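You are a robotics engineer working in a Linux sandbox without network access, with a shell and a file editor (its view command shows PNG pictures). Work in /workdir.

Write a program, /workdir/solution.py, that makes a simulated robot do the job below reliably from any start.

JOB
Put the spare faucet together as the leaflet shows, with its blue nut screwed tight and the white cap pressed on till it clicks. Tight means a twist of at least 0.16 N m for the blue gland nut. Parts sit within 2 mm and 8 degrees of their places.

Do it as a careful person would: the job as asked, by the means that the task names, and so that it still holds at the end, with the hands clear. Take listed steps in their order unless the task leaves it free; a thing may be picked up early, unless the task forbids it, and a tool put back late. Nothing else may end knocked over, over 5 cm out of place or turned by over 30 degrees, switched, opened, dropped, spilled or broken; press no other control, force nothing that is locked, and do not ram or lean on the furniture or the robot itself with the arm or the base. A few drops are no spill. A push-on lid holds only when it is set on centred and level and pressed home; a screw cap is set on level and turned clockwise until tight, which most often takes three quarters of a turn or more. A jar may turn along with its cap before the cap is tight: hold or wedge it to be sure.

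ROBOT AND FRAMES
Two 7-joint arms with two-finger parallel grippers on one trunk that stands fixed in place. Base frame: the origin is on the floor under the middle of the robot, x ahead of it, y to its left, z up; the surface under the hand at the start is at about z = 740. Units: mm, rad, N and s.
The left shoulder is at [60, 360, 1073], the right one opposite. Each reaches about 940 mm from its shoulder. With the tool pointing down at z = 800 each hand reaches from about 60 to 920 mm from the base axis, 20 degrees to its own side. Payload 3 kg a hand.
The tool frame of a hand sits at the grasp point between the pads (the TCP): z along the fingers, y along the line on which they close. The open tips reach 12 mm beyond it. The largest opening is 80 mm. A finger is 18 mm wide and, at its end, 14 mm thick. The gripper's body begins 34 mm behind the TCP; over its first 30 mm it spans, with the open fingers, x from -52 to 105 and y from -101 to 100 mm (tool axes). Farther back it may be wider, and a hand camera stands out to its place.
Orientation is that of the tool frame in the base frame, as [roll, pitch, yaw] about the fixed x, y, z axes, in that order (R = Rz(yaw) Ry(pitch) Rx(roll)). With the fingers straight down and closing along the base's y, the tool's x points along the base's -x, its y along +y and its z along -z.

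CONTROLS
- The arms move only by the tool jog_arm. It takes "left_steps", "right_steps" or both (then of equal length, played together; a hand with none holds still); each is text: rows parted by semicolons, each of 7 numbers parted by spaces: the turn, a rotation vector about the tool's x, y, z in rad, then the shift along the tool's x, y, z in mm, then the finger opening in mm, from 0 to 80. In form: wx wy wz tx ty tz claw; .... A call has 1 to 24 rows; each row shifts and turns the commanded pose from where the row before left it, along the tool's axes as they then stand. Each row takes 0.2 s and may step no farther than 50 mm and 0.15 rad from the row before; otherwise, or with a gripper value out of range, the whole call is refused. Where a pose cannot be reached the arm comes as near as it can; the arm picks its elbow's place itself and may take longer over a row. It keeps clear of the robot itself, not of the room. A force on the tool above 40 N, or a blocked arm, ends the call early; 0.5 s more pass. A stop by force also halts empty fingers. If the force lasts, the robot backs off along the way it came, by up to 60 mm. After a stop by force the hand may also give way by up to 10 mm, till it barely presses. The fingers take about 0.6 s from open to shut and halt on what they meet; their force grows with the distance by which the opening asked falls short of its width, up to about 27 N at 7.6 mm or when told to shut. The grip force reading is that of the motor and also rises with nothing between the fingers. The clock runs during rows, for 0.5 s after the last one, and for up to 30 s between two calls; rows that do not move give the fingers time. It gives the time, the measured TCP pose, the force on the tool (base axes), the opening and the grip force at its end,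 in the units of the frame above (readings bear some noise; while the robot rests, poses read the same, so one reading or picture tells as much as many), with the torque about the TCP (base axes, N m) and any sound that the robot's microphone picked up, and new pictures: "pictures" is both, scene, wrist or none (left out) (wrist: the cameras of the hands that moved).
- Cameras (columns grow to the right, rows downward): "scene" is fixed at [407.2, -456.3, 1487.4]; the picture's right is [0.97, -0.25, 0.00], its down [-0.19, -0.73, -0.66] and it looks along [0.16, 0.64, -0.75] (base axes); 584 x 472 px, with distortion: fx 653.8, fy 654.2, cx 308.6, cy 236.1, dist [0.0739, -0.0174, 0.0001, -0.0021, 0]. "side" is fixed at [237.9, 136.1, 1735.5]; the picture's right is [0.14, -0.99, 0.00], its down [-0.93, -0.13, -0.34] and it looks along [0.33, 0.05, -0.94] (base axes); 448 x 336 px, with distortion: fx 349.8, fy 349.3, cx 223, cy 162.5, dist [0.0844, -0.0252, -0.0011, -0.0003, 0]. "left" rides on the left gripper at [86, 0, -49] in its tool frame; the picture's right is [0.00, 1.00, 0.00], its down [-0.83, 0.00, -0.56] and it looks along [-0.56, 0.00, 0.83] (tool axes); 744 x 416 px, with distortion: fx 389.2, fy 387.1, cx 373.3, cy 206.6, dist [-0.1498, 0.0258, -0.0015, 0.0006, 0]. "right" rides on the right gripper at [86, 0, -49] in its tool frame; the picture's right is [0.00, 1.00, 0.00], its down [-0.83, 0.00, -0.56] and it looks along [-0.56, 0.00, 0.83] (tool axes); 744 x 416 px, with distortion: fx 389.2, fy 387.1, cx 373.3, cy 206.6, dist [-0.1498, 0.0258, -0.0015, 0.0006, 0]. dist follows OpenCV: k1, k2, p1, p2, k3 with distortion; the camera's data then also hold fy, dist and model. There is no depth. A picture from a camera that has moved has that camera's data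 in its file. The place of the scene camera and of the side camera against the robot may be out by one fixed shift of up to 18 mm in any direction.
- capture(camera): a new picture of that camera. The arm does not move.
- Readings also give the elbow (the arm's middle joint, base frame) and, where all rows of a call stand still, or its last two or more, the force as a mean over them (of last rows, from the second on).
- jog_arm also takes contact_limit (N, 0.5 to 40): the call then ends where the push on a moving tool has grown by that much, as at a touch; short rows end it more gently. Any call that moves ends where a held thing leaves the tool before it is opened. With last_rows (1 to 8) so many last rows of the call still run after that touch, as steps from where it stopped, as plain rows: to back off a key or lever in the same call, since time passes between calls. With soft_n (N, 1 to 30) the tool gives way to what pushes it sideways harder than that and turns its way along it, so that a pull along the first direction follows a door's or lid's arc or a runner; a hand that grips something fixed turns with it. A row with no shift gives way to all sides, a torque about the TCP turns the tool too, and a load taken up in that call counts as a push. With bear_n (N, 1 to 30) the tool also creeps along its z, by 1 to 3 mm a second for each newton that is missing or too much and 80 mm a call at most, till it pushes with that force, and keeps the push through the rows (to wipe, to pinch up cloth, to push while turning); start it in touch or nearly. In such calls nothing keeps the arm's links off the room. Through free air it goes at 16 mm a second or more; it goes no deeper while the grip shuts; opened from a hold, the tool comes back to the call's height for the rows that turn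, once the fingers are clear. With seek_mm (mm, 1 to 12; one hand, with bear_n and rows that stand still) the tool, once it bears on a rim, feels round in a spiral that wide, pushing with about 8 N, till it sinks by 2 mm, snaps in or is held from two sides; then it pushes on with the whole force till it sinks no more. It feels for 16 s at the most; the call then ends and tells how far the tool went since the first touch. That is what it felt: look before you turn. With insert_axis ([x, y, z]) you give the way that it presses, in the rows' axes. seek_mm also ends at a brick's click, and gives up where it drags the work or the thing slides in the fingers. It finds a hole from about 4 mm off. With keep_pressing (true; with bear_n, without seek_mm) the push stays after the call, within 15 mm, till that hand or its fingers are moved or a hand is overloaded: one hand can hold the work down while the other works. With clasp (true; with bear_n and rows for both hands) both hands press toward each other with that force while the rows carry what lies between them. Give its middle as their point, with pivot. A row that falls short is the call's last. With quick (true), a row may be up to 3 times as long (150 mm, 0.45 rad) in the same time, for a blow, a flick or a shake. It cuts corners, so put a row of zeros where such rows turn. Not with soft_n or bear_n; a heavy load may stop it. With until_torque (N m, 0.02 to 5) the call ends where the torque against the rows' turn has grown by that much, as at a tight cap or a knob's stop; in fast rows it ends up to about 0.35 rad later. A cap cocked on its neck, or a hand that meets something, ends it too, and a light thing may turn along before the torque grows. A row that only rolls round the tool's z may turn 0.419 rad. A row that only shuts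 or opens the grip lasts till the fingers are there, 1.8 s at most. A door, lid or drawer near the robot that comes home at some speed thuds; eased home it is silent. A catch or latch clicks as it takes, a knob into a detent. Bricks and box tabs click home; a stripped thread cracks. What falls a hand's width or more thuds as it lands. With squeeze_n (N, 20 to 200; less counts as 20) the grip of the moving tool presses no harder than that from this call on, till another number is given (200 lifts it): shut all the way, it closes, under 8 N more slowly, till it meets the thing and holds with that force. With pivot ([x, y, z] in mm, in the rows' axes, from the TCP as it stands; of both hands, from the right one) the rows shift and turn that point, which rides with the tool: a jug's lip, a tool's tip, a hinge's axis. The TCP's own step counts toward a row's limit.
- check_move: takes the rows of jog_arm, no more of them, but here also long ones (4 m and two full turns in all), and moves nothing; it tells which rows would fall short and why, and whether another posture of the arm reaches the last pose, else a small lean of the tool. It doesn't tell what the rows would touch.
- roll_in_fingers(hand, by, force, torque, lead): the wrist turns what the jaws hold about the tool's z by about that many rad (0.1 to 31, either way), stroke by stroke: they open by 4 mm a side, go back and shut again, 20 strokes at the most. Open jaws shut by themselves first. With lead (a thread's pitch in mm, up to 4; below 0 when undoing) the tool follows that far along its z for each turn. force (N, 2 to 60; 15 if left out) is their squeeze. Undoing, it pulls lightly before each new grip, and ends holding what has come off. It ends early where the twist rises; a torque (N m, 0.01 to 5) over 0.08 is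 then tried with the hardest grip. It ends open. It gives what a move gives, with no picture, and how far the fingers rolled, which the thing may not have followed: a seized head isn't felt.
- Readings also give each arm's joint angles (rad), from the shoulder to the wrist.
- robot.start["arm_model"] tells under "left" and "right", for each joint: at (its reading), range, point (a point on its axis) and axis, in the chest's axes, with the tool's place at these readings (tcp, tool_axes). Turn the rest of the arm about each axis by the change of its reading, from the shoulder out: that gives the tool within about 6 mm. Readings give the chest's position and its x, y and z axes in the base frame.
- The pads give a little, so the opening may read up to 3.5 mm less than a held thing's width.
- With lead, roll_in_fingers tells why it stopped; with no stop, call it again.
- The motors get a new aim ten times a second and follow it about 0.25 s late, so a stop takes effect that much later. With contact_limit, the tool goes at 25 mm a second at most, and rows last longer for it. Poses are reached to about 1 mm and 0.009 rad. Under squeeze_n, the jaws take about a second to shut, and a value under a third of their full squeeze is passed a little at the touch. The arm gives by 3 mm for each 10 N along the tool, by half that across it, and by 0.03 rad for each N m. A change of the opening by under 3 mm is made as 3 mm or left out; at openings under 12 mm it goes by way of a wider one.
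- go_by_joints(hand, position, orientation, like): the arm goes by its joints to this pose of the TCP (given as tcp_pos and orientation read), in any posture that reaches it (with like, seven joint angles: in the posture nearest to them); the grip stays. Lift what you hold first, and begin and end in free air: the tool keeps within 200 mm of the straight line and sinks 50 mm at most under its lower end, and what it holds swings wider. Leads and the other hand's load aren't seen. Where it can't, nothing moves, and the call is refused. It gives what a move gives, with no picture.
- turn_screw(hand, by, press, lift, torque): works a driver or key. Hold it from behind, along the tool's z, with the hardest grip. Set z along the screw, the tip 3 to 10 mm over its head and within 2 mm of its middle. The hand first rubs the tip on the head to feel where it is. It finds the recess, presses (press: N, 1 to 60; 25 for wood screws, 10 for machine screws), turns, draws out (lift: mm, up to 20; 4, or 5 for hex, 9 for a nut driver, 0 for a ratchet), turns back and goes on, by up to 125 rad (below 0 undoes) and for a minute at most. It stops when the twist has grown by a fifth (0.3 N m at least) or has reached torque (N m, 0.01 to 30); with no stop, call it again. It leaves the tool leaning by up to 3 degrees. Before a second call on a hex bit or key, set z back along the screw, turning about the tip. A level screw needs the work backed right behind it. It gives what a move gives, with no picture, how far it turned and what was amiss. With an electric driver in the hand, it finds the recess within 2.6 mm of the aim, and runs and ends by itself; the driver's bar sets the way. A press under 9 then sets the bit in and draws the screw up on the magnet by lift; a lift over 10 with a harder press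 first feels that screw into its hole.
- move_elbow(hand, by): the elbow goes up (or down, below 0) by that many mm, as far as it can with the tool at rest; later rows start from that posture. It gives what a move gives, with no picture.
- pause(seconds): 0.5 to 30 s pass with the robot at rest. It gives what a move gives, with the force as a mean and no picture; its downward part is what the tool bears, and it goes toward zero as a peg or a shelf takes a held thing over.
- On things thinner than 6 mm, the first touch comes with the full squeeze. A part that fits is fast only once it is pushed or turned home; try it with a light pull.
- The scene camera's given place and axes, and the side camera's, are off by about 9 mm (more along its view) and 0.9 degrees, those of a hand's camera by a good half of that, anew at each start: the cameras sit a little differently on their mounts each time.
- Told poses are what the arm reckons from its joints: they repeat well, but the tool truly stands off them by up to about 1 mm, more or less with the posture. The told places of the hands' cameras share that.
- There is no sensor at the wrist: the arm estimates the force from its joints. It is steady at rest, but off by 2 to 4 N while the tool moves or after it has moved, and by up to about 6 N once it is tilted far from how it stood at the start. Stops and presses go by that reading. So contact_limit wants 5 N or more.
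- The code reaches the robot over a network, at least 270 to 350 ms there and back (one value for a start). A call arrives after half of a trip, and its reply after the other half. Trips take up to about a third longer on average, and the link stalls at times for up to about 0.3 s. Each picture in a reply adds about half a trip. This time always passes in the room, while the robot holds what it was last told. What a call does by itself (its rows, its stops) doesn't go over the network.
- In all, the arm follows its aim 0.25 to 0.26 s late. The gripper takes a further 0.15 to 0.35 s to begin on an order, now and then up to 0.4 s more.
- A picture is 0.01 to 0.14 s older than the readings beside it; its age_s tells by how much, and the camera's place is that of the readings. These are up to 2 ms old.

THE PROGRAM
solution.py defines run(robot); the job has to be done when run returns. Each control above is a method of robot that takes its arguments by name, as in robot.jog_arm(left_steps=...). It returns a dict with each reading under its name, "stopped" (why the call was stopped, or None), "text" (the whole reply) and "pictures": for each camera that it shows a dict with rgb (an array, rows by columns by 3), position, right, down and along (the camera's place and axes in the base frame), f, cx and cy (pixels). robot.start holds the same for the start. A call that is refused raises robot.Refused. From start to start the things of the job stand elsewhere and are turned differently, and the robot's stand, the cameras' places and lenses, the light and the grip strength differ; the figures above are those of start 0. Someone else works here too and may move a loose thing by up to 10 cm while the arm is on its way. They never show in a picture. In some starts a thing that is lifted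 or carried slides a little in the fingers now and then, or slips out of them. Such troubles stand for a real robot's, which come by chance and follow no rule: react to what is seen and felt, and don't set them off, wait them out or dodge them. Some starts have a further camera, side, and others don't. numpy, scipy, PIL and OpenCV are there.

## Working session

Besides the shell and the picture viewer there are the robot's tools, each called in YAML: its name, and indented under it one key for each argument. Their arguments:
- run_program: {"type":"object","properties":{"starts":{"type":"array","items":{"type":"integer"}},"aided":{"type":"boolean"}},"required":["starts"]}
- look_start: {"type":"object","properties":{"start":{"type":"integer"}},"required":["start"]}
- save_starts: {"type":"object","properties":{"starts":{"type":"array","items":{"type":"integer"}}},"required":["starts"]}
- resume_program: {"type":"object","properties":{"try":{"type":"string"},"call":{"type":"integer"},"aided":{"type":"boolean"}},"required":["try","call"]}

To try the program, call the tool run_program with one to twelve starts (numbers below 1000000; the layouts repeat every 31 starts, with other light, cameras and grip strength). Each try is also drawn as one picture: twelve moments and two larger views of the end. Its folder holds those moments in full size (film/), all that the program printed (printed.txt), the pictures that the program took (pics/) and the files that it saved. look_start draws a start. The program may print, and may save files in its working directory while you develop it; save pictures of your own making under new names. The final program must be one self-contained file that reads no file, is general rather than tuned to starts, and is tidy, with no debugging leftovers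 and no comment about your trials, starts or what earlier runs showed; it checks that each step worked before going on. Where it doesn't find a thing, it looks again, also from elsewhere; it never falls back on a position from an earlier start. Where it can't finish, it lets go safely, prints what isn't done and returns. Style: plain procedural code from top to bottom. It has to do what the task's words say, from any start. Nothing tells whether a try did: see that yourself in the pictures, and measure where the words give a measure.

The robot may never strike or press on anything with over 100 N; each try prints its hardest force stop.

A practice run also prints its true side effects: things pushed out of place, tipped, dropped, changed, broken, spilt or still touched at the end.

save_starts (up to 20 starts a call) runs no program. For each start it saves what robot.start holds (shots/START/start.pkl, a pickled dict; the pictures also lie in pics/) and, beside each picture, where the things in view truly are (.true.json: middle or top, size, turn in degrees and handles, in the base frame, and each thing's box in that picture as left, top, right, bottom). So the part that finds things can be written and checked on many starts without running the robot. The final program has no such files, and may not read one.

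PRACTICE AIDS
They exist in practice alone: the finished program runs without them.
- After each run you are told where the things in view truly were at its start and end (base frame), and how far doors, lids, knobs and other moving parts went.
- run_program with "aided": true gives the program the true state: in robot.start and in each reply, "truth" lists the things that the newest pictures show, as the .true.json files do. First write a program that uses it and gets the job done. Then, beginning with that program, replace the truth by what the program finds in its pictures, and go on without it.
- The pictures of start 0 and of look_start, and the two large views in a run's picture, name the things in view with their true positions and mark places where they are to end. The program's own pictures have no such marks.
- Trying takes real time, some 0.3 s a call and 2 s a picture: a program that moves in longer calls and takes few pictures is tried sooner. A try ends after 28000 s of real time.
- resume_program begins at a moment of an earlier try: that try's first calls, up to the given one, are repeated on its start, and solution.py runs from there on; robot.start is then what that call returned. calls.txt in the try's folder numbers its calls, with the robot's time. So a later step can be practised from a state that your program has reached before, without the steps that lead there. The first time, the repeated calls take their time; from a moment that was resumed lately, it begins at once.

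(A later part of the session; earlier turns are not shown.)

```bash
cd /workdir; cat dev/src/c_see.py
```

```text
# ---------------------------------------------------------------- pictures

def tones_of(soft, hand):
    """Log brightness, red and blue of each pixel against the wood, made good where the picture is overexposed."""
    red, green, blue = np.moveaxis(np.log(soft + 6), -1, 0)
    tones = np.dstack([green, red - green, blue - green])
    clipped = np.moveaxis(soft > 248, -1, 0)
    if 'wood' not in world[hand]:
        warm = (red - blue > 0.3) & (red - blue < 1.0)
        world[hand]['wood'] = np.r_[np.median(green[warm]), np.median(tones[warm & ~clipped[0], 1:], axis=0)]
    tones -= world[hand]['wood'].astype(np.float32)
    glare = clipped[1] & (tones[..., 0] + tones[..., 2] < 0.42)
    tones[glare, 2] = np.minimum(tones[glare, 2], 0)
    tones[clipped[0], 1] = np.maximum(tones[clipped[0], 1], -0.5 * tones[clipped[0], 2])
    tones[..., 0] += np.clip((soft[..., 2] - 235) / 20, 0, 1) * np.maximum(0, 0.5 - tones[..., 0])
    return tones


def shoot(hand):
    shot = world['robot'].capture(camera=hand)['pictures'][hand]
    u, _, vt = np.linalg.svd(np.column_stack([shot['right'], shot['down'], shot['along']]))
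    soft = cv2.GaussianBlur(shot['rgb'].astype(np.float32), (0, 0), 0.7)
    cam = dict(told=(np.array(shot['position'], float), u @ vt), soft=soft, tones=tones_of(soft, hand),
               matrix=np.array([[shot['f'], 0, shot['cx']], [0, shot['fy'], shot['cy']], [0, 0, 1]]),
               dist=np.array(shot['dist'], float))
    return mounted(cam, world[hand]['mount'])


def mounted(cam, mount):
    """The camera with its told place corrected by a shift and a turn on its mount."""
    position, axes = cam['told']
    return dict(cam, position=position + axes @ mount[:3], axes=axes @ Rotation.from_rotvec(mount[3:6]).as_matrix())


def project(cam, points):
    q = (np.asarray(points, float) - cam['position']) @ cam['axes']
    x, y = np.moveaxis(q[..., :2] / np.maximum(q[..., 2:], 1e-3), -1, 0)
    k1, k2, p1, p2, k3 = cam['dist']
    r2 = np.minimum(x * x + y * y, 4.0)
    k = 1 + r2 * (k1 + r2 * (k2 + r2 * k3))
    bent = np.stack([x * k + 2 * p1 * x * y + p2 * (r2 + 2 * x * x), y * k + p1 * (r2 + 2 * y * y) + 2 * p2 * x * y], -1)
    return bent * cam['matrix'].diagonal()[:2] + cam['matrix'][:2, 2]


def on_level(cam, pixels, z):
    """Where the rays of these pixels meet the height z."""
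    flat = cv2.undistortPointsIter(np.asarray(pixels, float).reshape(-1, 1, 2), cam['matrix'], cam['dist'],
                                   None, None, (3, 30, 1e-8)).reshape(-1, 2)
    rays = np.c_[flat, np.ones(len(flat))] @ cam['axes'].T
    return cam['position'] + rays * ((z - cam['position'][2]) / rays[:, 2:])


def sample(image, pixels):
    where = np.clip(pixels, -1e4, 1e4).astype(np.float32).reshape(len(pixels), -1, 2)
    values = cv2.remap(image.astype(np.float32, copy=False), where, None, cv2.INTER_LINEAR)
    return values.reshape(pixels.shape[:-1] + image.shape[2:])


def level_grid(corner, size, cell, z):
    x, y = np.meshgrid(*(corner[k] + cell * np.arange(size[k]) for k in (0, 1)), indexing='ij')
    return np.stack([x, y, np.full(x.shape, float(z))], -1)


def colour_masks(tones):
    red, blue = tones[..., 1], tones[..., 2]
    return {'grey': (blue - red > 0.25) & (blue - red <= 1.0), 'blue': blue - red > 1.0,
            'red': (red > 0.35) & (blue > -0.3), 'brass': (blue < -0.33) & (red > 0.03)}


def not_wood(tones):
    return np.any(list(colour_masks(tones).values()), axis=0)


def eye(hand):
    """Where the hand's camera is in the tool frame."""
    return CAMERA + np.column_stack([(0, 1, 0), np.cross(SIGHT, (0, 1, 0)), SIGHT]) @ world[hand]['mount'][:3]


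def view_pose(target, far, yaw, lean):
    """The pose from which the left camera has the target in the middle of its picture."""
    return np.asarray(target, float) - frame(yaw, lean) @ (eye('left') + far * SIGHT), yaw, lean


def arc(radius, z, middle, half, count=40):
    """Points of a level circle about the origin, and their outward directions."""
    angles = np.radians(middle + np.linspace(-half, half, count))
    out = np.c_[np.cos(angles), np.sin(angles), np.zeros(count)]
    return radius * out + (0, 0, z), out


def heading(cam, p):
    x, y = (p - cam['position'])[:2]
    return np.degrees(np.arctan2(y, x))


def long_axis(points):
    x, y = np.linalg.eigh(np.cov(points[:, :2].T))[1][:, 1]
    return np.degrees(np.arctan2(y, x))


def find_edges(cam, points, out, image, mix, span):
    """Search across a model's edge for the steepest rise of the mixed channels.

    Returns the pixels found, the directions of the search and a weight for each.
    """
    pixels = project(cam, points)
    along = project(cam, points + 0.1 * np.cross((0, 0, 1), out)) - pixels
    along /= np.linalg.norm(along, axis=1, keepdims=True)
    across = along[:, ::-1] * (1, -1)
    across *= np.sign(np.sum(across * (project(cam, points + 0.1 * out) - pixels), axis=1, keepdims=True))
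    steps = np.arange(-span - 2, span + 2.01, 0.5)
    line = pixels[:, None] + across[:, None] * steps[:, None]
    profile = sum(sample(image, line + k * along[:, None]) for k in (-1, 0, 1)) / 3
    profile = np.sum(profile * np.reshape(mix, (-1, 1, 3)), axis=2)
    slope = (profile[:, 3:] - profile[:, :-3]) / 1.5
    best, row = 1 + np.argmax(slope[:, 1:-1], axis=1), np.arange(len(points))
    before, peak, after = (slope[row, best + k] for k in (-1, 0, 1))
    offset = steps[best] + 0.75 + np.clip(0.25 * (before - after) / np.minimum(before - 2 * peak + after, -1e-6), -0.5, 0.5)
    inside = np.all((pixels > span + 3) & (pixels < np.array(image.shape[1::-1]) - span - 4), axis=1)
    good = inside & (peak >= np.maximum(before, after)) & (peak > 0.025)
    return pixels + across * offset[:, None], across, np.where(good, np.minimum(peak / 0.1, 1), 0)


def misfit(cam, points, edges):
    pixels, across, weight = edges
    return weight * np.sum((project(cam, points) - pixels) * across, axis=1)


def fit_edges(cam, pose, outline, spans):
    """Fit a pose (x, y, z, yaw) at its height to a picture. outline(cam, pose) gives the edges to go by."""
    pose = np.array(pose, float)
    for span in spans:
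        points, out, image, mix = outline(cam, pose)
        edges = find_edges(cam, placed(points, pose), out @ spin(pose[3]).T, image, mix, span)
        free = [0, 1, 3] if np.abs(points[:, :2]).max() > 30 else [0, 1]
        change = np.eye(4)[free]
        fit = least_squares(lambda d: np.r_[misfit(cam, placed(points, pose + d @ change), edges), 0.05 * d],
                            np.zeros(len(free)), loss='cauchy', f_scale=0.5)
        pose += fit.x @ change
    close = np.abs(misfit(cam, placed(points, pose), edges)) < edges[2]
    return dict(pose=pose, cam=cam, points=points @ spin(pose[3]).T, edges=edges, quality=np.mean(close * edges[2]))


def placed(points, pose):
    return points @ spin(pose[3]).T + pose[:3]


def solve_mount(sights):
    """The camera's mount, and the place of the one thing that all these fits show."""
    last = sights[-1]['pose']

    def errors(x):
        seen = [misfit(mounted(s['cam'], x), s['points'] + (*x[6:], last[2]), s['edges']) for s in sights]
        return np.concatenate(seen + [x[:3] / (3.2, 3.2, 7.5), x[3:6] / 0.0053])

    x = least_squares(errors, np.r_[np.zeros(6), last[:2]], loss='soft_l1', f_scale=0.5,
                      x_scale=[1, 1, 1, 0.01, 0.01, 0.01, 1, 1]).x
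    return x[:6], np.r_[x[6:], last[2:]], np.mean(np.abs(errors(x)))


def calibrate(hand, pose, find):
    """Look at one thing from several sides, which gives both its pose and the camera's mount.

    find(cam, pose) fits the thing to a picture. Returns its pose and the pictures.
    """
    ahead, sights = bearing(hand, pose) / 2, []
    for offset, turn in [((0, 0, 170), 0), ((0, 0, 110), 0), ((-20, -50, 80), 0), ((0, 0, 70), -75), ((0, 0, 70), 75),
                         ((0, 50, 60), 0), ((0, 0, 45), 0)]:
        travel(hand, drawn_in(hand, pose[:3] + offset, ahead + turn, 0), ahead + turn, 0)
        sight = find(shoot(hand), pose)
        if sight['quality'] > 0.35:
            sights.append(sight)
            mount, pose, error = solve_mount(sights)
            world[hand]['mount'] = mount
    print('  calibrated', hand, len(sights), sights and round(error, 2), sights and np.round(mount[:3], 1))
    if len(sights) < 5 or error > 1.0:
        world[hand]['mount'] = np.zeros(6)
        raise Trouble(f'the looks of the {hand} camera do not agree')
    world[hand]['calibrated'] = True
    return pose, [mounted(sight['cam'], mount) for sight in sights]


# ---------------------------------------------------------------- the faucet

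def on_axis(height):
    """The point on the bore's axis that high over the rim."""
    return world['bore'] + (0, 0, height)


def ring_kernel(inner, outer):
    radius = np.hypot(*np.mgrid[-22:23, -22:23])
    ring = np.clip(radius - inner + 0.5, 0, 1) * np.clip(outer - radius + 0.5, 0, 1)
    return (ring / ring.sum()).astype(np.float32)


def spot_bore(cam):
    """The likeliest place of an orange ring with a dark inside at the rim's height, and its score."""
    grid = level_grid((520, -120), (400, 480), 1.0, RIM)
    tones = sample(cam['tones'], project(cam, grid))
    orange = colour_masks(tones)['brass'].astype(np.float32)
    slope = np.array(np.gradient(cv2.GaussianBlur(tones[..., 0], (0, 0), 0.7)))
    slope /= np.hypot(*slope) + 0.04
    out = np.mgrid[-22:23, -22:23] / (np.hypot(*np.mgrid[-22:23, -22:23]) + 1e-6)
    edge = sum(cv2.filter2D(slope[k], -1, (ring_kernel(14.8, 16.6) * out[k]).astype(np.float32)) for k in (0, 1))
    score = edge * cv2.filter2D(orange, -1, ring_kernel(13, 17.5)) ** 2
    best = np.unravel_index(score.argmax(), score.shape)
    return score[best], grid[best]


def rim_outline(cam, pose):
    """The rim's far outer edge, by its colour, and its near inner edge, by its brightness."""
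    away = heading(cam, pose[:3])
    (far, far_out), (near, near_out) = arc(17.05, 0, away, 75), arc(15.5, 0, away + 180, 75)
    mix = np.repeat([[-0.01, 0, 0.01], [0.01, 0.007, 0]], 40, axis=0)
    return np.vstack([far, near]), np.vstack([far_out, near_out]), cam['soft'], mix


def slide_outline(cam, pose, outline, span):
    """The pose within span of this one at which the outline lies on the most edges."""
    points, out, image, mix = outline(cam, pose)
    points, out = placed(points, pose), out @ spin(pose[3]).T
    count = int(4 * span) + 1
    shifts = level_grid((-span, -span), (count, count), 0.5, 0).reshape(-1, 1, 3)
    outer, inner = (sample(image, project(cam, points + shifts + side * out)) for side in (0.6, -0.6))
    score = np.tanh(np.sum((outer - inner) * mix, axis=2) / 0.1).mean(axis=1)
    return pose + np.r_[shifts[score.argmax(), 0], 0]


def measure_bore(cam, pose):
    return fit_edges(cam, slide_outline(cam, pose, rim_outline, 14), rim_outline, (4, 2.5, 2))


def direction_of(cams, colour, radius, height):
    """The direction and the width of the widest thing that sticks out from the bore's axis in this colour."""
    points = arc(radius, height, 0, 179.5, 360)[0] + world['bore']
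    there = np.mean([colour_masks(sample(cam['tones'], project(cam, points)))[colour] for cam in cams], axis=0) > 0.8
    runs = ndimage.label(ndimage.binary_closing(np.tile(there, 3), iterations=2))[0]
    widest = np.flatnonzero(runs == 1 + np.argmax(np.bincount(runs, minlength=2)[1:]))
    return wrap(np.sum(widest - 179.5) / max(len(widest), 1)), np.radians(len(widest)) * radius


def on_faucet(points):
    return placed(np.asarray(points), (*world['bore'][:2], TABLE, world['spout'] + 180))


def faucet_pieces(margin=0.0):
    ball = np.vstack([arc(np.cos(up), np.sin(up), 0, 171, 20)[0] for up in np.radians([-65, -30, 0, 30, 65])])
    return [on_faucet(ball * (radius + margin) + (x, 0, z)) for x, z, radius in FAUCET]


def faucet_points():
    """Points on the faucet, on its plate and round the space under it."""
    under = [arc(radius, z, 0, 171, 20)[0] + (x, 0, 0) for x, top, radius in FAUCET for z in np.arange(5, top, 9)]
    return np.vstack(faucet_pieces() + [on_faucet(points) for points in under]
                     + [on_faucet(level_grid(PLATE[0], (27, 25), 5.0, PLATE[1, 2]).reshape(-1, 3))])


def map_obstacles(cams):
    """Points on all that stands on the table besides the loose parts.

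    What hides the wood is taken to rise away from the robot as steeply as the leaflet's stand.
    """
    grid = level_grid(MAP_CORNER, MAP_SIZE, CELL, TABLE)
    bare, hidden = np.zeros((2, *MAP_SIZE), bool)
    for cam in cams:
        pixels = project(cam, grid)
        seen = sample(~fingers_in(cam), pixels) > 0.9
        covered = sample(not_wood(cam['tones']), pixels) > 0.5
        bare |= seen & ~covered
        hidden |= seen & covered
    x, y, _ = np.moveaxis((grid - world['bore']) @ spin(world['spout'] + 180), -1, 0)
    hidden &= ~bare & ~((x > -110) & (x < 120) & (np.abs(y) < 62))
    for name, part in world['parts'].items():
        for point in part_points(name, part)[::7]:
            hidden &= np.hypot(*np.moveaxis(grid[..., :2] - point[:2], -1, 0)) > 15
    hidden = ndimage.binary_opening(ndimage.binary_closing(hidden, iterations=2), iterations=2)
    depth = np.zeros(MAP_SIZE)
    for row in range(1, MAP_SIZE[0]):
        depth[row] = (depth[row - 1] + CELL) * hidden[row]
    height = np.where(hidden, np.clip(1.75 * depth, 25, 330), 0)
    height[:, np.sum(hidden, axis=0) * CELL > 400] = 330
    lowest = ndimage.minimum_filter(height, 3)
    points = [grid[(height >= z) & (lowest < z)] + (0, 0, z) for z in np.arange(5, 331, 10)]
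    world['fixed'] = np.vstack(points + [faucet_points()])
    world['bare'] = bare


def fingers_in(cam):
    """Where the picture shows the hand's own open fingers."""
    rows, columns = np.mgrid[:cam['tones'].shape[0], :cam['tones'].shape[1]]
    side = np.abs(columns - cam['matrix'][0, 2])
    return (rows > 0.72 * len(rows) + np.maximum(0, side - 250) * 0.5) & (side > 105)


# ---------------------------------------------------------------- the loose parts

def handle_edge(side, z, first, last):
    x = np.linspace(first, last, 20)
    return np.c_[x, side * np.interp(x, *HANDLE[:2]), np.full(20, z)]


def part_pieces(name, tipped):
    """The part as convex pieces, each given by points on its edges. Tipped by 90, its top points along x."""
    pieces = [np.vstack([arc(radius, z, 0, 180, 37)[0] for z in ends]) for radius, *ends in PARTS[name]['drums']]
    if name == 'lever':
        pieces.append(np.vstack([handle_edge(side, z, 0, HANDLE[0][-1]) for side in (-1, 1) for z in (0, HANDLE[2])]))
    if tipped == 90:
        middle, angle = (26, 103.5) if name == 'spindle' else (pieces[0][:, 2].mean(), 90)
        pieces = [Rotation.from_euler('y', angle, degrees=True).apply(piece - (0, 0, middle)) for piece in pieces]
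        lowest = np.vstack(pieces)[:, 2].min()
        pieces = [piece - (0, 0, lowest) for piece in pieces]
    return pieces


def part_points(name, part):
    return placed(np.vstack(part_pieces(name, part['tipped'])), part['pose'])


def silhouette(cam, pieces, corner, shape):
    mask = np.zeros(shape, np.uint8)
    for piece in pieces:
        piece = piece[(piece - cam['position']) @ cam['axes'][:, 2] > 5]
        if not len(piece):
            continue
        hull = cv2.convexHull((project(cam, piece) - corner).astype(np.float32))
        cv2.fillConvexPoly(mask, np.round(hull * 16).astype(np.int32), 1, shift=4)
    return mask > 0


def match_blob(cam, name, tipped, blob, corner, hidden):
    """Put the part where what would be seen of it covers the blob best; the score is their overlap."""
    pixels = np.argwhere(blob)[:, ::-1] + corner
    middle = pixels.mean(axis=0)
    pieces, yaws = part_pieces(name, tipped), [0.0]
    if name == 'strainer':                # its polished sides mirror the wood
        pieces = [pieces[0][pieces[0][:, 2] > 21] if tipped == 90 else pieces[0] * (1, 1, 0.3) + (0, 0, 8.4)]
    if name == 'seat ring':               # the wood outshines its edge
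        blob = ndimage.binary_dilation(blob, np.ones((3, 3)))
    if tipped == 90:
        yaws = range(0, 360 if name == 'spindle' else 180, 4) if name == world['fallen'] else world['parts'][name]['pose'][3:]
    elif name == 'lever':
        yaws = long_axis(on_level(cam, pixels[::3], TABLE + 6)) + np.array([0, 180])
    pose, matches = np.r_[on_level(cam, middle, TABLE + 8)[0, :2], TABLE, 0], []
    for yaw in yaws:
        pose = np.r_[pose[:3], yaw]
        for _ in range(2 if tipped == 90 and matches else 4):
            whole = silhouette(cam, [placed(piece, pose) for piece in pieces], corner, blob.shape)
            mask = whole & ~hidden
            if not mask.any():
                break
            ends = on_level(cam, [middle, np.argwhere(mask)[:, ::-1].mean(axis=0) + corner], TABLE + 8)
            pose[:2] += (ends[0] - ends[1])[:2]
        score = np.sum(mask & blob) / (np.sum(mask | blob) + 0.3 * np.sum(whole & hidden))
        matches.append(dict(name=name, score=score, pose=pose, tipped=tipped))
    return max(matches, key=lambda match: match['score'])


def candidates(colour, place):
    """The loose parts that a blob at this place may be, each with the way it is tipped."""
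    for name in world['todo']:
        known = world['parts'].get(name, dict(pose=place, tipped=0))
        if PARTS[name]['colour'] == colour and np.linalg.norm(known['pose'][:2] - place[:2]) < 130:
            for tipped in (0, 90) if name == world['fallen'] and name != 'lever' else [known['tipped']]:
                yield name, tipped


def spot_parts(cam):
    """The best match for each blob that has wood around it."""
    found, other = [], not_wood(cam['tones'])
    faucet, plate = (silhouette(cam, pieces, (0, 0), other.shape) for pieces in
                     (faucet_pieces(4), [on_faucet(list(itertools.product(*(PLATE + [[-3], [3]]).T)))]))
    for colour, mask in colour_masks(cam['tones']).items():
        hidden = faucet | plate if colour == 'grey' else faucet
        mask = ndimage.binary_fill_holes(ndimage.binary_closing(mask & ~hidden, iterations=2))
        mask = ndimage.binary_opening(mask & ~hidden)
        labels, _ = ndimage.label(mask)
        for label, box in enumerate(ndimage.find_objects(labels), 1):
            if any(s.start < 4 or s.stop > size - 4 for s, size in zip(box, mask.shape)):
                continue
            box = tuple(slice(max(0, s.start - 40), s.stop + 40) for s in box)
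            blob, corner = labels[box] == label, np.array([box[1].start, box[0].start])
            middle = np.argwhere(blob)[:, ::-1].mean(axis=0) + corner
            place = on_level(cam, middle, TABLE + 8)[0]
            scale = ((place - cam['position']) @ cam['axes'][:, 2]) / cam['matrix'][0, 0]
            area = blob.sum() * scale ** 2
            around = ndimage.binary_dilation(blob, iterations=7) & ~ndimage.binary_dilation(blob, iterations=3)
            wood = around & ~other[box]
            if (not 150 < area < 3500 or wood.sum() <= 0.6 * np.sum(around & ~faucet[box] & ~plate[box])
                    or np.linalg.norm(place - world['bore']) > 480):
                continue
            light = cam['tones'][box][..., 0]
            light = np.percentile(light[blob], 75) - np.percentile(light[wood], 75)
            matches = [match_blob(cam, name, tipped, blob, corner, hidden[box]) for name, tipped in candidates(colour, place)]
            for match in matches if colour == 'grey' else []:
                slack = 0.45 if match['tipped'] else 0.25
                match['score'] -= 2 * max(0, abs(light - PARTS[match['name']]['tone'][0]) - slack)
            found += sorted(matches, key=lambda match: match['score'])[-1:]
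    return found


def top_outline(name):
    """The edges of the part that stand out against the table: the far side of its top, and the handle."""
    def outline(cam, pose):
        radius, _, top = PARTS[name]['drums'][0]
        away = heading(cam, pose[:3]) - pose[3]
        points, out = arc(radius, top, away, 75)
        if name == 'spindle':
            keep = np.abs(np.linspace(-75, 75, len(points))) > 32
            points, out = points[keep], out[keep]
        if name == 'lever':
            near, near_out = arc(radius, 0.5, away + 180, 70)
            points, out = np.vstack([points, near]), np.vstack([out, near_out])
            points, out = points[out[:, 0] < 0.3], out[out[:, 0] < 0.3]
            aside = (cam['position'] - pose[:3]) @ spin(pose[3])[:, 1]
            for side in (-1, 1):
                points = np.vstack([points, handle_edge(side, 0.5 if side * aside > 7 else HANDLE[2], 22, 56)])
                out = np.vstack([out, [(0, side, 0)] * 20])
        tone = np.array(PARTS[name]['tone'])
        mix = tone * (0.15, 1, 1)
        return points, out, cam['tones'], -mix / (mix @ tone)
    return outline


def disc_windows(cam, foot, percent):
    """The direction in which a disc's two windows lie; they make up the darkest percent of its middle."""
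    grid = level_grid((-11, -11), (89, 89), 0.25, 11)
    grid = grid[np.hypot(grid[..., 0], grid[..., 1]) < 11]
    light = sample(cam['tones'], project(cam, grid + foot))[:, 0]
    return long_axis(grid[light <= np.percentile(light, percent)])


def measure_part(cam, name, guesses):
    """The exact pose of a part that stands close to the camera, near one of these poses."""
    outline = top_outline(name)
    sights = [fit_edges(cam, slide_outline(cam, pose, outline, 5), outline, (4, 2.5, 2)) for pose in guesses]
    sight = max(sights, key=lambda sight: sight['quality'])
    if name == 'disc':
        sight['pose'][3] = disc_windows(cam, sight['pose'][:3], 17)
    return sight


def upside_down(cam, name, pose):
    """Upside down, the lever is smooth where its ribs should be, and the others show holes or a hollow."""
    first, last, limit = FACES[name]
    top, yaw = (HANDLE[2], pose[3]) if name == 'lever' else (PARTS[name]['drums'][0][2], heading(cam, pose[:3]))
    strip = placed(level_grid((first, -3), (int(4 * (last - first)) + 1, 25), 0.25, top), np.r_[pose[:3], yaw])
    light = ndimage.gaussian_filter1d(sample(np.log(cam['soft'].sum(axis=2) + 18), project(cam, strip)), 6, axis=1)
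    rough = np.std(light - ndimage.gaussian_filter1d(light, 6, axis=0)) > limit
    return rough != (name == 'lever')


def note_parts(cams):
    """Keep the best sighting of each loose part, and return their names."""
    matches = sorted((match for cam in cams for match in spot_parts(cam)), key=lambda match: match['score'])
    best = {match['name']: match for match in matches if match['score'] > 0.6}
    for name, part in best.items():
        if part['tipped'] == 90 and name != 'spindle':        # its outline is the same from both ends
            before = world['parts'].get(name, part)['pose'][3]
            part['pose'][3] = before + wrap(part['pose'][3] - before, 180)
        world['parts'][name] = part
    return list(best)


def survey(shift, turn):
    """Pictures of the whole work area from the left hand."""
    cams = []
    for x, y, lean in [(520, 330, -18), (760, 330, -10), (740, 20, -4), (520, -60, -16)]:
        target = (x + shift[0], y + shift[1], TABLE)
        p, yaw, lean = view_pose(target, 400, 0.7 * bearing('left', target) + turn, lean)
        travel('left', drawn_in('left', p, yaw, lean), yaw, lean)
        cams.append(shoot('left'))
    return cams
```

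```bash
cd /workdir; cat dev/src/d_plan.py
```

```text
# ---------------------------------------------------------------- choosing a grip

def clearance(points, p, yaw, lean, opening):
    """How near the hand in this pose comes to any of the points."""
    half = opening / 2
    finger = [[(-9, half, -8), (9, half + 15, TIP)], [(-11, half, -34), (11, half + 28, -8)]]
    q = (points - p) @ frame(yaw, lean)
    q[:, 1] = np.abs(q[:, 1])
    room = 60.0
    for low, high in finger + HAND:
        near = q[np.all((q > np.subtract(low, room)) & (q < np.add(high, room)), axis=1)]
        room = np.linalg.norm(near - np.clip(near, low, high), axis=1).min(initial=room)
    return room


def obstacles(but=None, near=None):
    others = [part_points(name, part)[::3] for name, part in world['parts'].items() if name != but]
    points = np.vstack([world['fixed']] + others)
    return points if near is None else points[np.linalg.norm(points[:, :2] - near[:2], axis=1) < 300]


def hidden_share(name, p, yaw, lean):
    """How much of the part's rim the faucet hides from the camera of a hand in this pose."""
    radius, _, top = PARTS[name]['drums'][0]
    camera = p + frame(yaw, lean) @ CAMERA
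    rim = arc(radius, top, 0, 165, 12)[0] + world['parts'][name]['pose'][:3] - camera
    others = world['faucet'] - camera
    along = others @ rim.T / np.sum(rim ** 2, axis=1)
    aside = np.sum(others ** 2, axis=1)[:, None] - along ** 2 * np.sum(rim ** 2, axis=1)
    return np.mean(np.any((aside < 4 ** 2) & (along < 1), axis=0))


def over_tips(lean):
    """The height of the TCP over the lowest corner of the fingertips."""
    return TIP * np.cos(np.radians(lean)) + 8.5 * np.sin(np.radians(abs(lean)))


def fitting_yaw(name, turned):
    """The hand's yaw over the faucet when it holds the part turned by so much against itself."""
    middle = bearing('left', world['bore']) if world['lean'] else 0
    if name == 'disc':                    # its windows lie across the spout
        return middle + wrap(world['spout'] + 90 - turned - middle, 180)
    if name == 'lever':
        return wrap(world['spout'] - turned)
    return 0.0


def possible_grips(name):
    """Ways to hold the part, whatever the room: the place of the fingertips against it, the hand's
    yaw and lean, the lean to set it down with, the width held and a price for being awkward."""
    yaw, tipped = world['parts'][name]['pose'][3], world['parts'][name]['tipped']
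    width, tips, radius = PARTS[name]['width'], PARTS[name]['tips'], PARTS[name]['drums'][0][0]
    leans = {world['lean'], 0, 9, 16, 24, 31, -12, -24, -34, -42, -49}
    turns, lowest = range(0, 360, 10), tips if name == 'spindle' else 2
    if tipped == 90:
        turns = (yaw, yaw + 180)
        tips = lowest = 2 if name == 'spindle' else max(2, radius - 9)
    if tipped and name == 'lever':        # stood on the end of its handle, it topples the right way up
        yield (0, 0, lowest), yaw, 32, -80, width, -100
    elif tipped:                          # rocking the hand turns the part by a quarter
        for turn in turns[:1] if tipped == 90 and name in ('spindle', *FACES) else turns:
            yield (0, 0, lowest), turn, -48, 32, width, -100
    if name == 'lever':                   # by its hub, by its handle, or from any side by the hub's top
        for lean, end in itertools.product(leans, (0, 180)):
            for turn in (0, 8, -8, 18, -18):
                yield (0, 0, tips), yaw + end + turn, lean, lean, width, abs(lean) + 0.3 * abs(turn)
            yield 40 * spin(yaw)[:, 0] + (0, 0, 1.5), yaw + end, lean, lean, 14, 20 + abs(lean)
        for turn in [] if tipped else turns:
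            yield (0, 0, HANDLE[2] + 0.6), turn, 0, 0, width, 30
    else:
        for lean, turn in itertools.product(leans, turns):
            steep = abs(lean) > 20
            for back in (0, 8 if name == 'spindle' else 5)[:1 + (steep and tipped != 90)]:
                place = (0, 0, lowest if steep else tips) - back * np.sign(lean) * spin(turn)[:, 0]
                yield place, turn, lean, lean, width, abs(lean + 30 * (tipped == 90)) + 2 * back


def over_grip(grip, height):
    """A place that high over the grip from which the hand's camera has the part in view."""
    back = 0.7 * height * np.tan(np.radians(max(0, -grip['lean'])))
    return grip['p'] + spin(grip['yaw']) @ (back, 0, height)


def reachable_grips(name):
    """The grips that a hand can reach, with their prices. A direct one takes the part straight on to the faucet."""
    part = world['parts'][name]
    for (tips, yaw, lean, release, width, price), hand in itertools.product(possible_grips(name), SHOULDER):
        p = part['pose'][:3] + tips + (0, 0, over_tips(lean))
        middle = bearing(hand, p) - 40 * SIDE[hand]
        yaw = middle + wrap(yaw - middle)
        grip = dict(hand=hand, p=p, yaw=yaw, lean=lean, release=release, width=width)
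        if not (in_reach(hand, p, yaw, lean) and in_reach(hand, over_grip(grip, 55), yaw, lean)):
            continue
        final = fitting_yaw(name, wrap(part['pose'][3] - yaw))
        usual = np.allclose(tips, (0, 0, PARTS[name]['tips']))
        grip['direct'] = (hand == 'left' and lean == world['lean'] and usual and not part['tipped']
                          and abs(final) <= 70 and in_reach(hand, on_axis(40), final, lean))
        price += 0.15 * abs(final) if grip['direct'] else 100 + 15 * (hand == 'right')
        price += 0.1 * abs(yaw - bearing(hand, p))
        price += 60 * sum(same_grip(grip, failed, 25) for failed in world['failed'])
        price -= 60 * same_grip(grip, dict(world[hand], hand=hand), 3)
        for gap, dearer in [(17, 0), (10, 25)]:
            yield dict(grip, price=price + dearer, opening=width + gap)


def choose_grip(name):
    """The cheapest grip, with a price also on being short of room or of sight; None if there is none."""
    points, best = obstacles(name, world['parts'][name]['pose']), None
    for grip in sorted(reachable_grips(name), key=lambda grip: grip['price']):
        if best and grip['price'] >= best['price']:
            break
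        room = min(clearance(points, over_grip(grip, height), grip['yaw'], grip['lean'], grip['opening']) for height in (0, 55))
        if room > 2.5 - same_grip(grip, dict(world[grip['hand']], hand=grip['hand']), 3):
            grip['price'] += 3 * max(0, 20 - room) + 20 * max(0, 8 - room)
            grip['price'] += 250 * hidden_share(name, over_grip(grip, 40), grip['yaw'], grip['lean'])
            grip['room'] = room
            if not best or grip['price'] < best['price']:
                best = grip
    return best


def same_grip(one, other, angle):
    return (one['hand'] == other['hand'] and np.linalg.norm(one['p'][:2] - other['p'][:2]) < 8
            and abs(one['yaw'] - other['yaw']) < angle and abs(one['lean'] - other['lean']) < angle / 2)


def way_out(name, grip):
    """The shortest level shift of the gripped part that leaves nothing over it."""
    points, own = obstacles(name, grip['p']), part_points(name, world['parts'][name])[::3]
    tall = points[points[:, 2] > TABLE + 25]
    for far, direction in itertools.product(range(0, 100, 6), range(0, 360, 30)):
        shift = far * spin(direction)[:, 0]
        if (cdist(tall[:, :2], (own + shift)[:, :2]).min(initial=99) > 5
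                and clearance(points, grip['p'] + shift, grip['yaw'], grip['lean'], grip['width']) > 2.5):
            return shift
    raise Trouble('it is hemmed in')


# ---------------------------------------------------------------- taking and setting down

def search(name):
    """Look for the part all over the table, from other places each time."""
    world['fallen'] = name
    for shift, turn in SURVEYS:
        if name in note_parts(survey(shift, turn)):
            return
    raise Lost(f'the {name} is nowhere to be seen')


def look_closely(cam, name):
    """Spot and measure the part in a picture. A fit counts for less where the part was not also spotted."""
    before = world['parts'][name]['pose']
    seen = name in note_parts([cam])
    if world['parts'][name]['tipped'] == 90:
        return dict(quality=float(seen))
    sight = measure_part(cam, name, [world['parts'][name]['pose'], before][:1 + seen])
    print('   look', seen, round(sight['quality'], 2), np.round(sight['pose'], 1)) if sight['quality'] < 0.55 else None
    sight['quality'] -= 0.15 * (not seen)
    if sight['quality'] > 0.35:
        world['parts'][name]['pose'] = sight['pose']
    return sight


def inspect(name):
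    """Find out how a part lies that may have fallen: on its side from straight above, upside down from a slant."""
    hand, place = 'left', world['parts'][name]['pose'][:3]
    az = bearing(hand, place)
    p, yaw, lean = view_pose(place, 180, az - (180 if distance(hand, place) > 700 else 90), -32)
    world[hand]['opening'] = 80
    travel(hand, drawn_in(hand, p, yaw, lean), yaw, lean)
    note_parts([shoot(hand)])
    world['fallen'] = None
    if world['parts'][name]['tipped'] == 90 or name not in FACES:
        return
    for turn in (0, -60, 60, -120, -180):
        p = world['parts'][name]['pose'][:3] + (0, 0, 50)
        travel(hand, drawn_in(hand, p, az + turn, 0), az + turn, 0)
        cam = shoot(hand)
        sight = look_closely(cam, name)
        if sight['quality'] > 0.45:
            world['parts'][name]['tipped'] = 180 * upside_down(cam, name, sight['pose'])
            return


def approach(name):
    """Bring a hand over the part, until two looks agree on how to grip it."""
    grip, looks = None, 0
    for _ in range(12):
        if name not in world['parts']:
            search(name)
        if name == world['fallen']:
            inspect(name)
        last, grip = grip, choose_grip(name)
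        if not grip:
            raise Trouble('no hand can get at it')
        hand = grip['hand']
        looks = looks + 1 if last and same_grip(grip, last, 5) else 0
        if looks == 2 and np.linalg.norm(grip['p'] - last['p']) < 3:
            return grip
        if looks:
            looks = 1
            low = 22 + grip['lean'] + max(0, world[hand]['mount'][2])
            move_exactly(hand, over_grip(grip, low if grip['direct'] else 50), grip['yaw'])
        else:
            world['failed'].append(grip)
            if not world[hand].get('calibrated') and world['parts'][name]['tipped'] != 90:
                calibrate(hand, world['parts'][name]['pose'], lambda cam, _: look_closely(cam, name))
            world[hand]['opening'] = grip['opening']
            travel(hand, over_grip(grip, 55), grip['yaw'], grip['lean'])
            world['failed'].pop()
        if look_closely(shoot(hand), name)['quality'] <= 0.35:
            del world['parts'][name]
            grip = None
    raise Trouble('it was not seen clearly')


def take(name):
    """Grip the part and lift it. Returns whether it can go straight on to the faucet."""
    grip = approach(name)
    hand, p, part = grip['hand'], grip['p'], world['parts'][name]
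    out = way_out(name, grip)
    world['failed'].append(grip)
    move(hand, p + (0, 0, 22), grip['yaw'])
    lower(hand, p)
    if abs(set_fingers(hand, 0) - grip['width']) > 2.5:
        set_fingers(hand, grip['opening'])
        raise Trouble('the fingers did not shut on it')
    world['failed'].clear()
    del world['parts'][name]
    here, axes = measured(hand)
    world['held'] = dict(grip, name=name, tipped=part['tipped'], turned=part['pose'][3] - grip['yaw'],
                         offset=(part['pose'][:3] - here) @ axes * (1, 0, 1), points=(part_points(name, part) - here) @ axes)
    debug_shot(hand)
    if out.any():
        print('  out', np.round(out))
        move(hand, p + (0, 0, 3))
        move(hand, p + out + (0, 0, 3))
    rise(hand)
    return grip['direct']


def let_go():
    held = world.pop('held')
    set_fingers(held['hand'], held['width'] + 17)
    rise(held['hand'])


def free_spots():
    """Bare places on the table within the left hand's easy reach, the roomiest first."""
    grid = level_grid(MAP_CORNER, MAP_SIZE, CELL, TABLE)[::4, ::4]
    bare = ndimage.distance_transform_edt(np.pad(world['bare'], 1))[1:-1:4, 1:-1:4] * CELL
    near = np.linalg.norm(grid - world['bore'], axis=2) < 400
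    spots = grid[(bare > 45) & near & (np.abs(distance('left', grid) - 630) < 100)]
    points = obstacles()
    gaps = cdist(spots[:, :2], points[:, :2]) - 60 * (points[:, 2] > TABLE + 30)
    far = np.linalg.norm(spots - on_axis(-105) + (170, 0, 0), axis=1)
    return spots[np.argsort(0.05 * far - np.minimum(gaps.min(axis=1), 100))]


def landings():
    """Poses of the hand that put the held part on a free spot, each with how the part then lies."""
    held = world['held']
    hand, name, lean = held['hand'], held['name'], held['release']
    tipped, turned = held['tipped'], held['turned']
    if lean != held['lean']:
        tipped, turned = (0, 180) if name == 'lever' else (tipped - 90, 0)
    for spot, turn in itertools.product(free_spots(), (0, 40, -40, 80, -80)):
        yaw = az = bearing(hand, spot)
        if lean < -60:
            yaw -= 90 * SIDE[hand]
        elif name == 'lever' or tipped:
            wanted = bearing('left', spot) - 90 if tipped else world['spout']
            yaw += SIDE[hand] * np.clip(wrap(SIDE[hand] * (wanted - turned - az) + 40) - 40, -170, 100)
        yaw += turn
        axes = frame(yaw, lean)
        p = spot - np.r_[(axes @ held['offset'])[:2], min((held['points'] @ axes[2]).min(), -over_tips(lean))]
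        if (in_reach(hand, p, yaw, lean) and distance(hand, wrist_at(p, yaw, lean)) > 450
                and clearance(obstacles(name, p), p, yaw, lean, held['width'] + 17) > 15):
            yield p, yaw, dict(pose=np.r_[spot, yaw + turned], tipped=tipped)


def set_down():
    """Put the held part on a free spot, where the next grip is a good one."""
    held, choices = world['held'], []
    hand, name = held['hand'], held['name']
    for p, yaw, part in itertools.islice(landings(), 40):
        world['parts'][name] = part
        choices.append(((choose_grip(name) or dict(price=np.inf))['price'], p, yaw, part))
        if choices[-1][0] < 60:
            break
    if not choices:
        raise Trouble('there is no free spot on the table')
    _, p, yaw, world['parts'][name] = min(choices, key=lambda choice: choice[0])
    if held['tipped']:
        world['fallen'] = name
    travel(hand, p + (0, 0, 15), yaw, held['release'])
    move(hand, p - (0, 0, 1), step=2, contact_limit=6)
    let_go()
```

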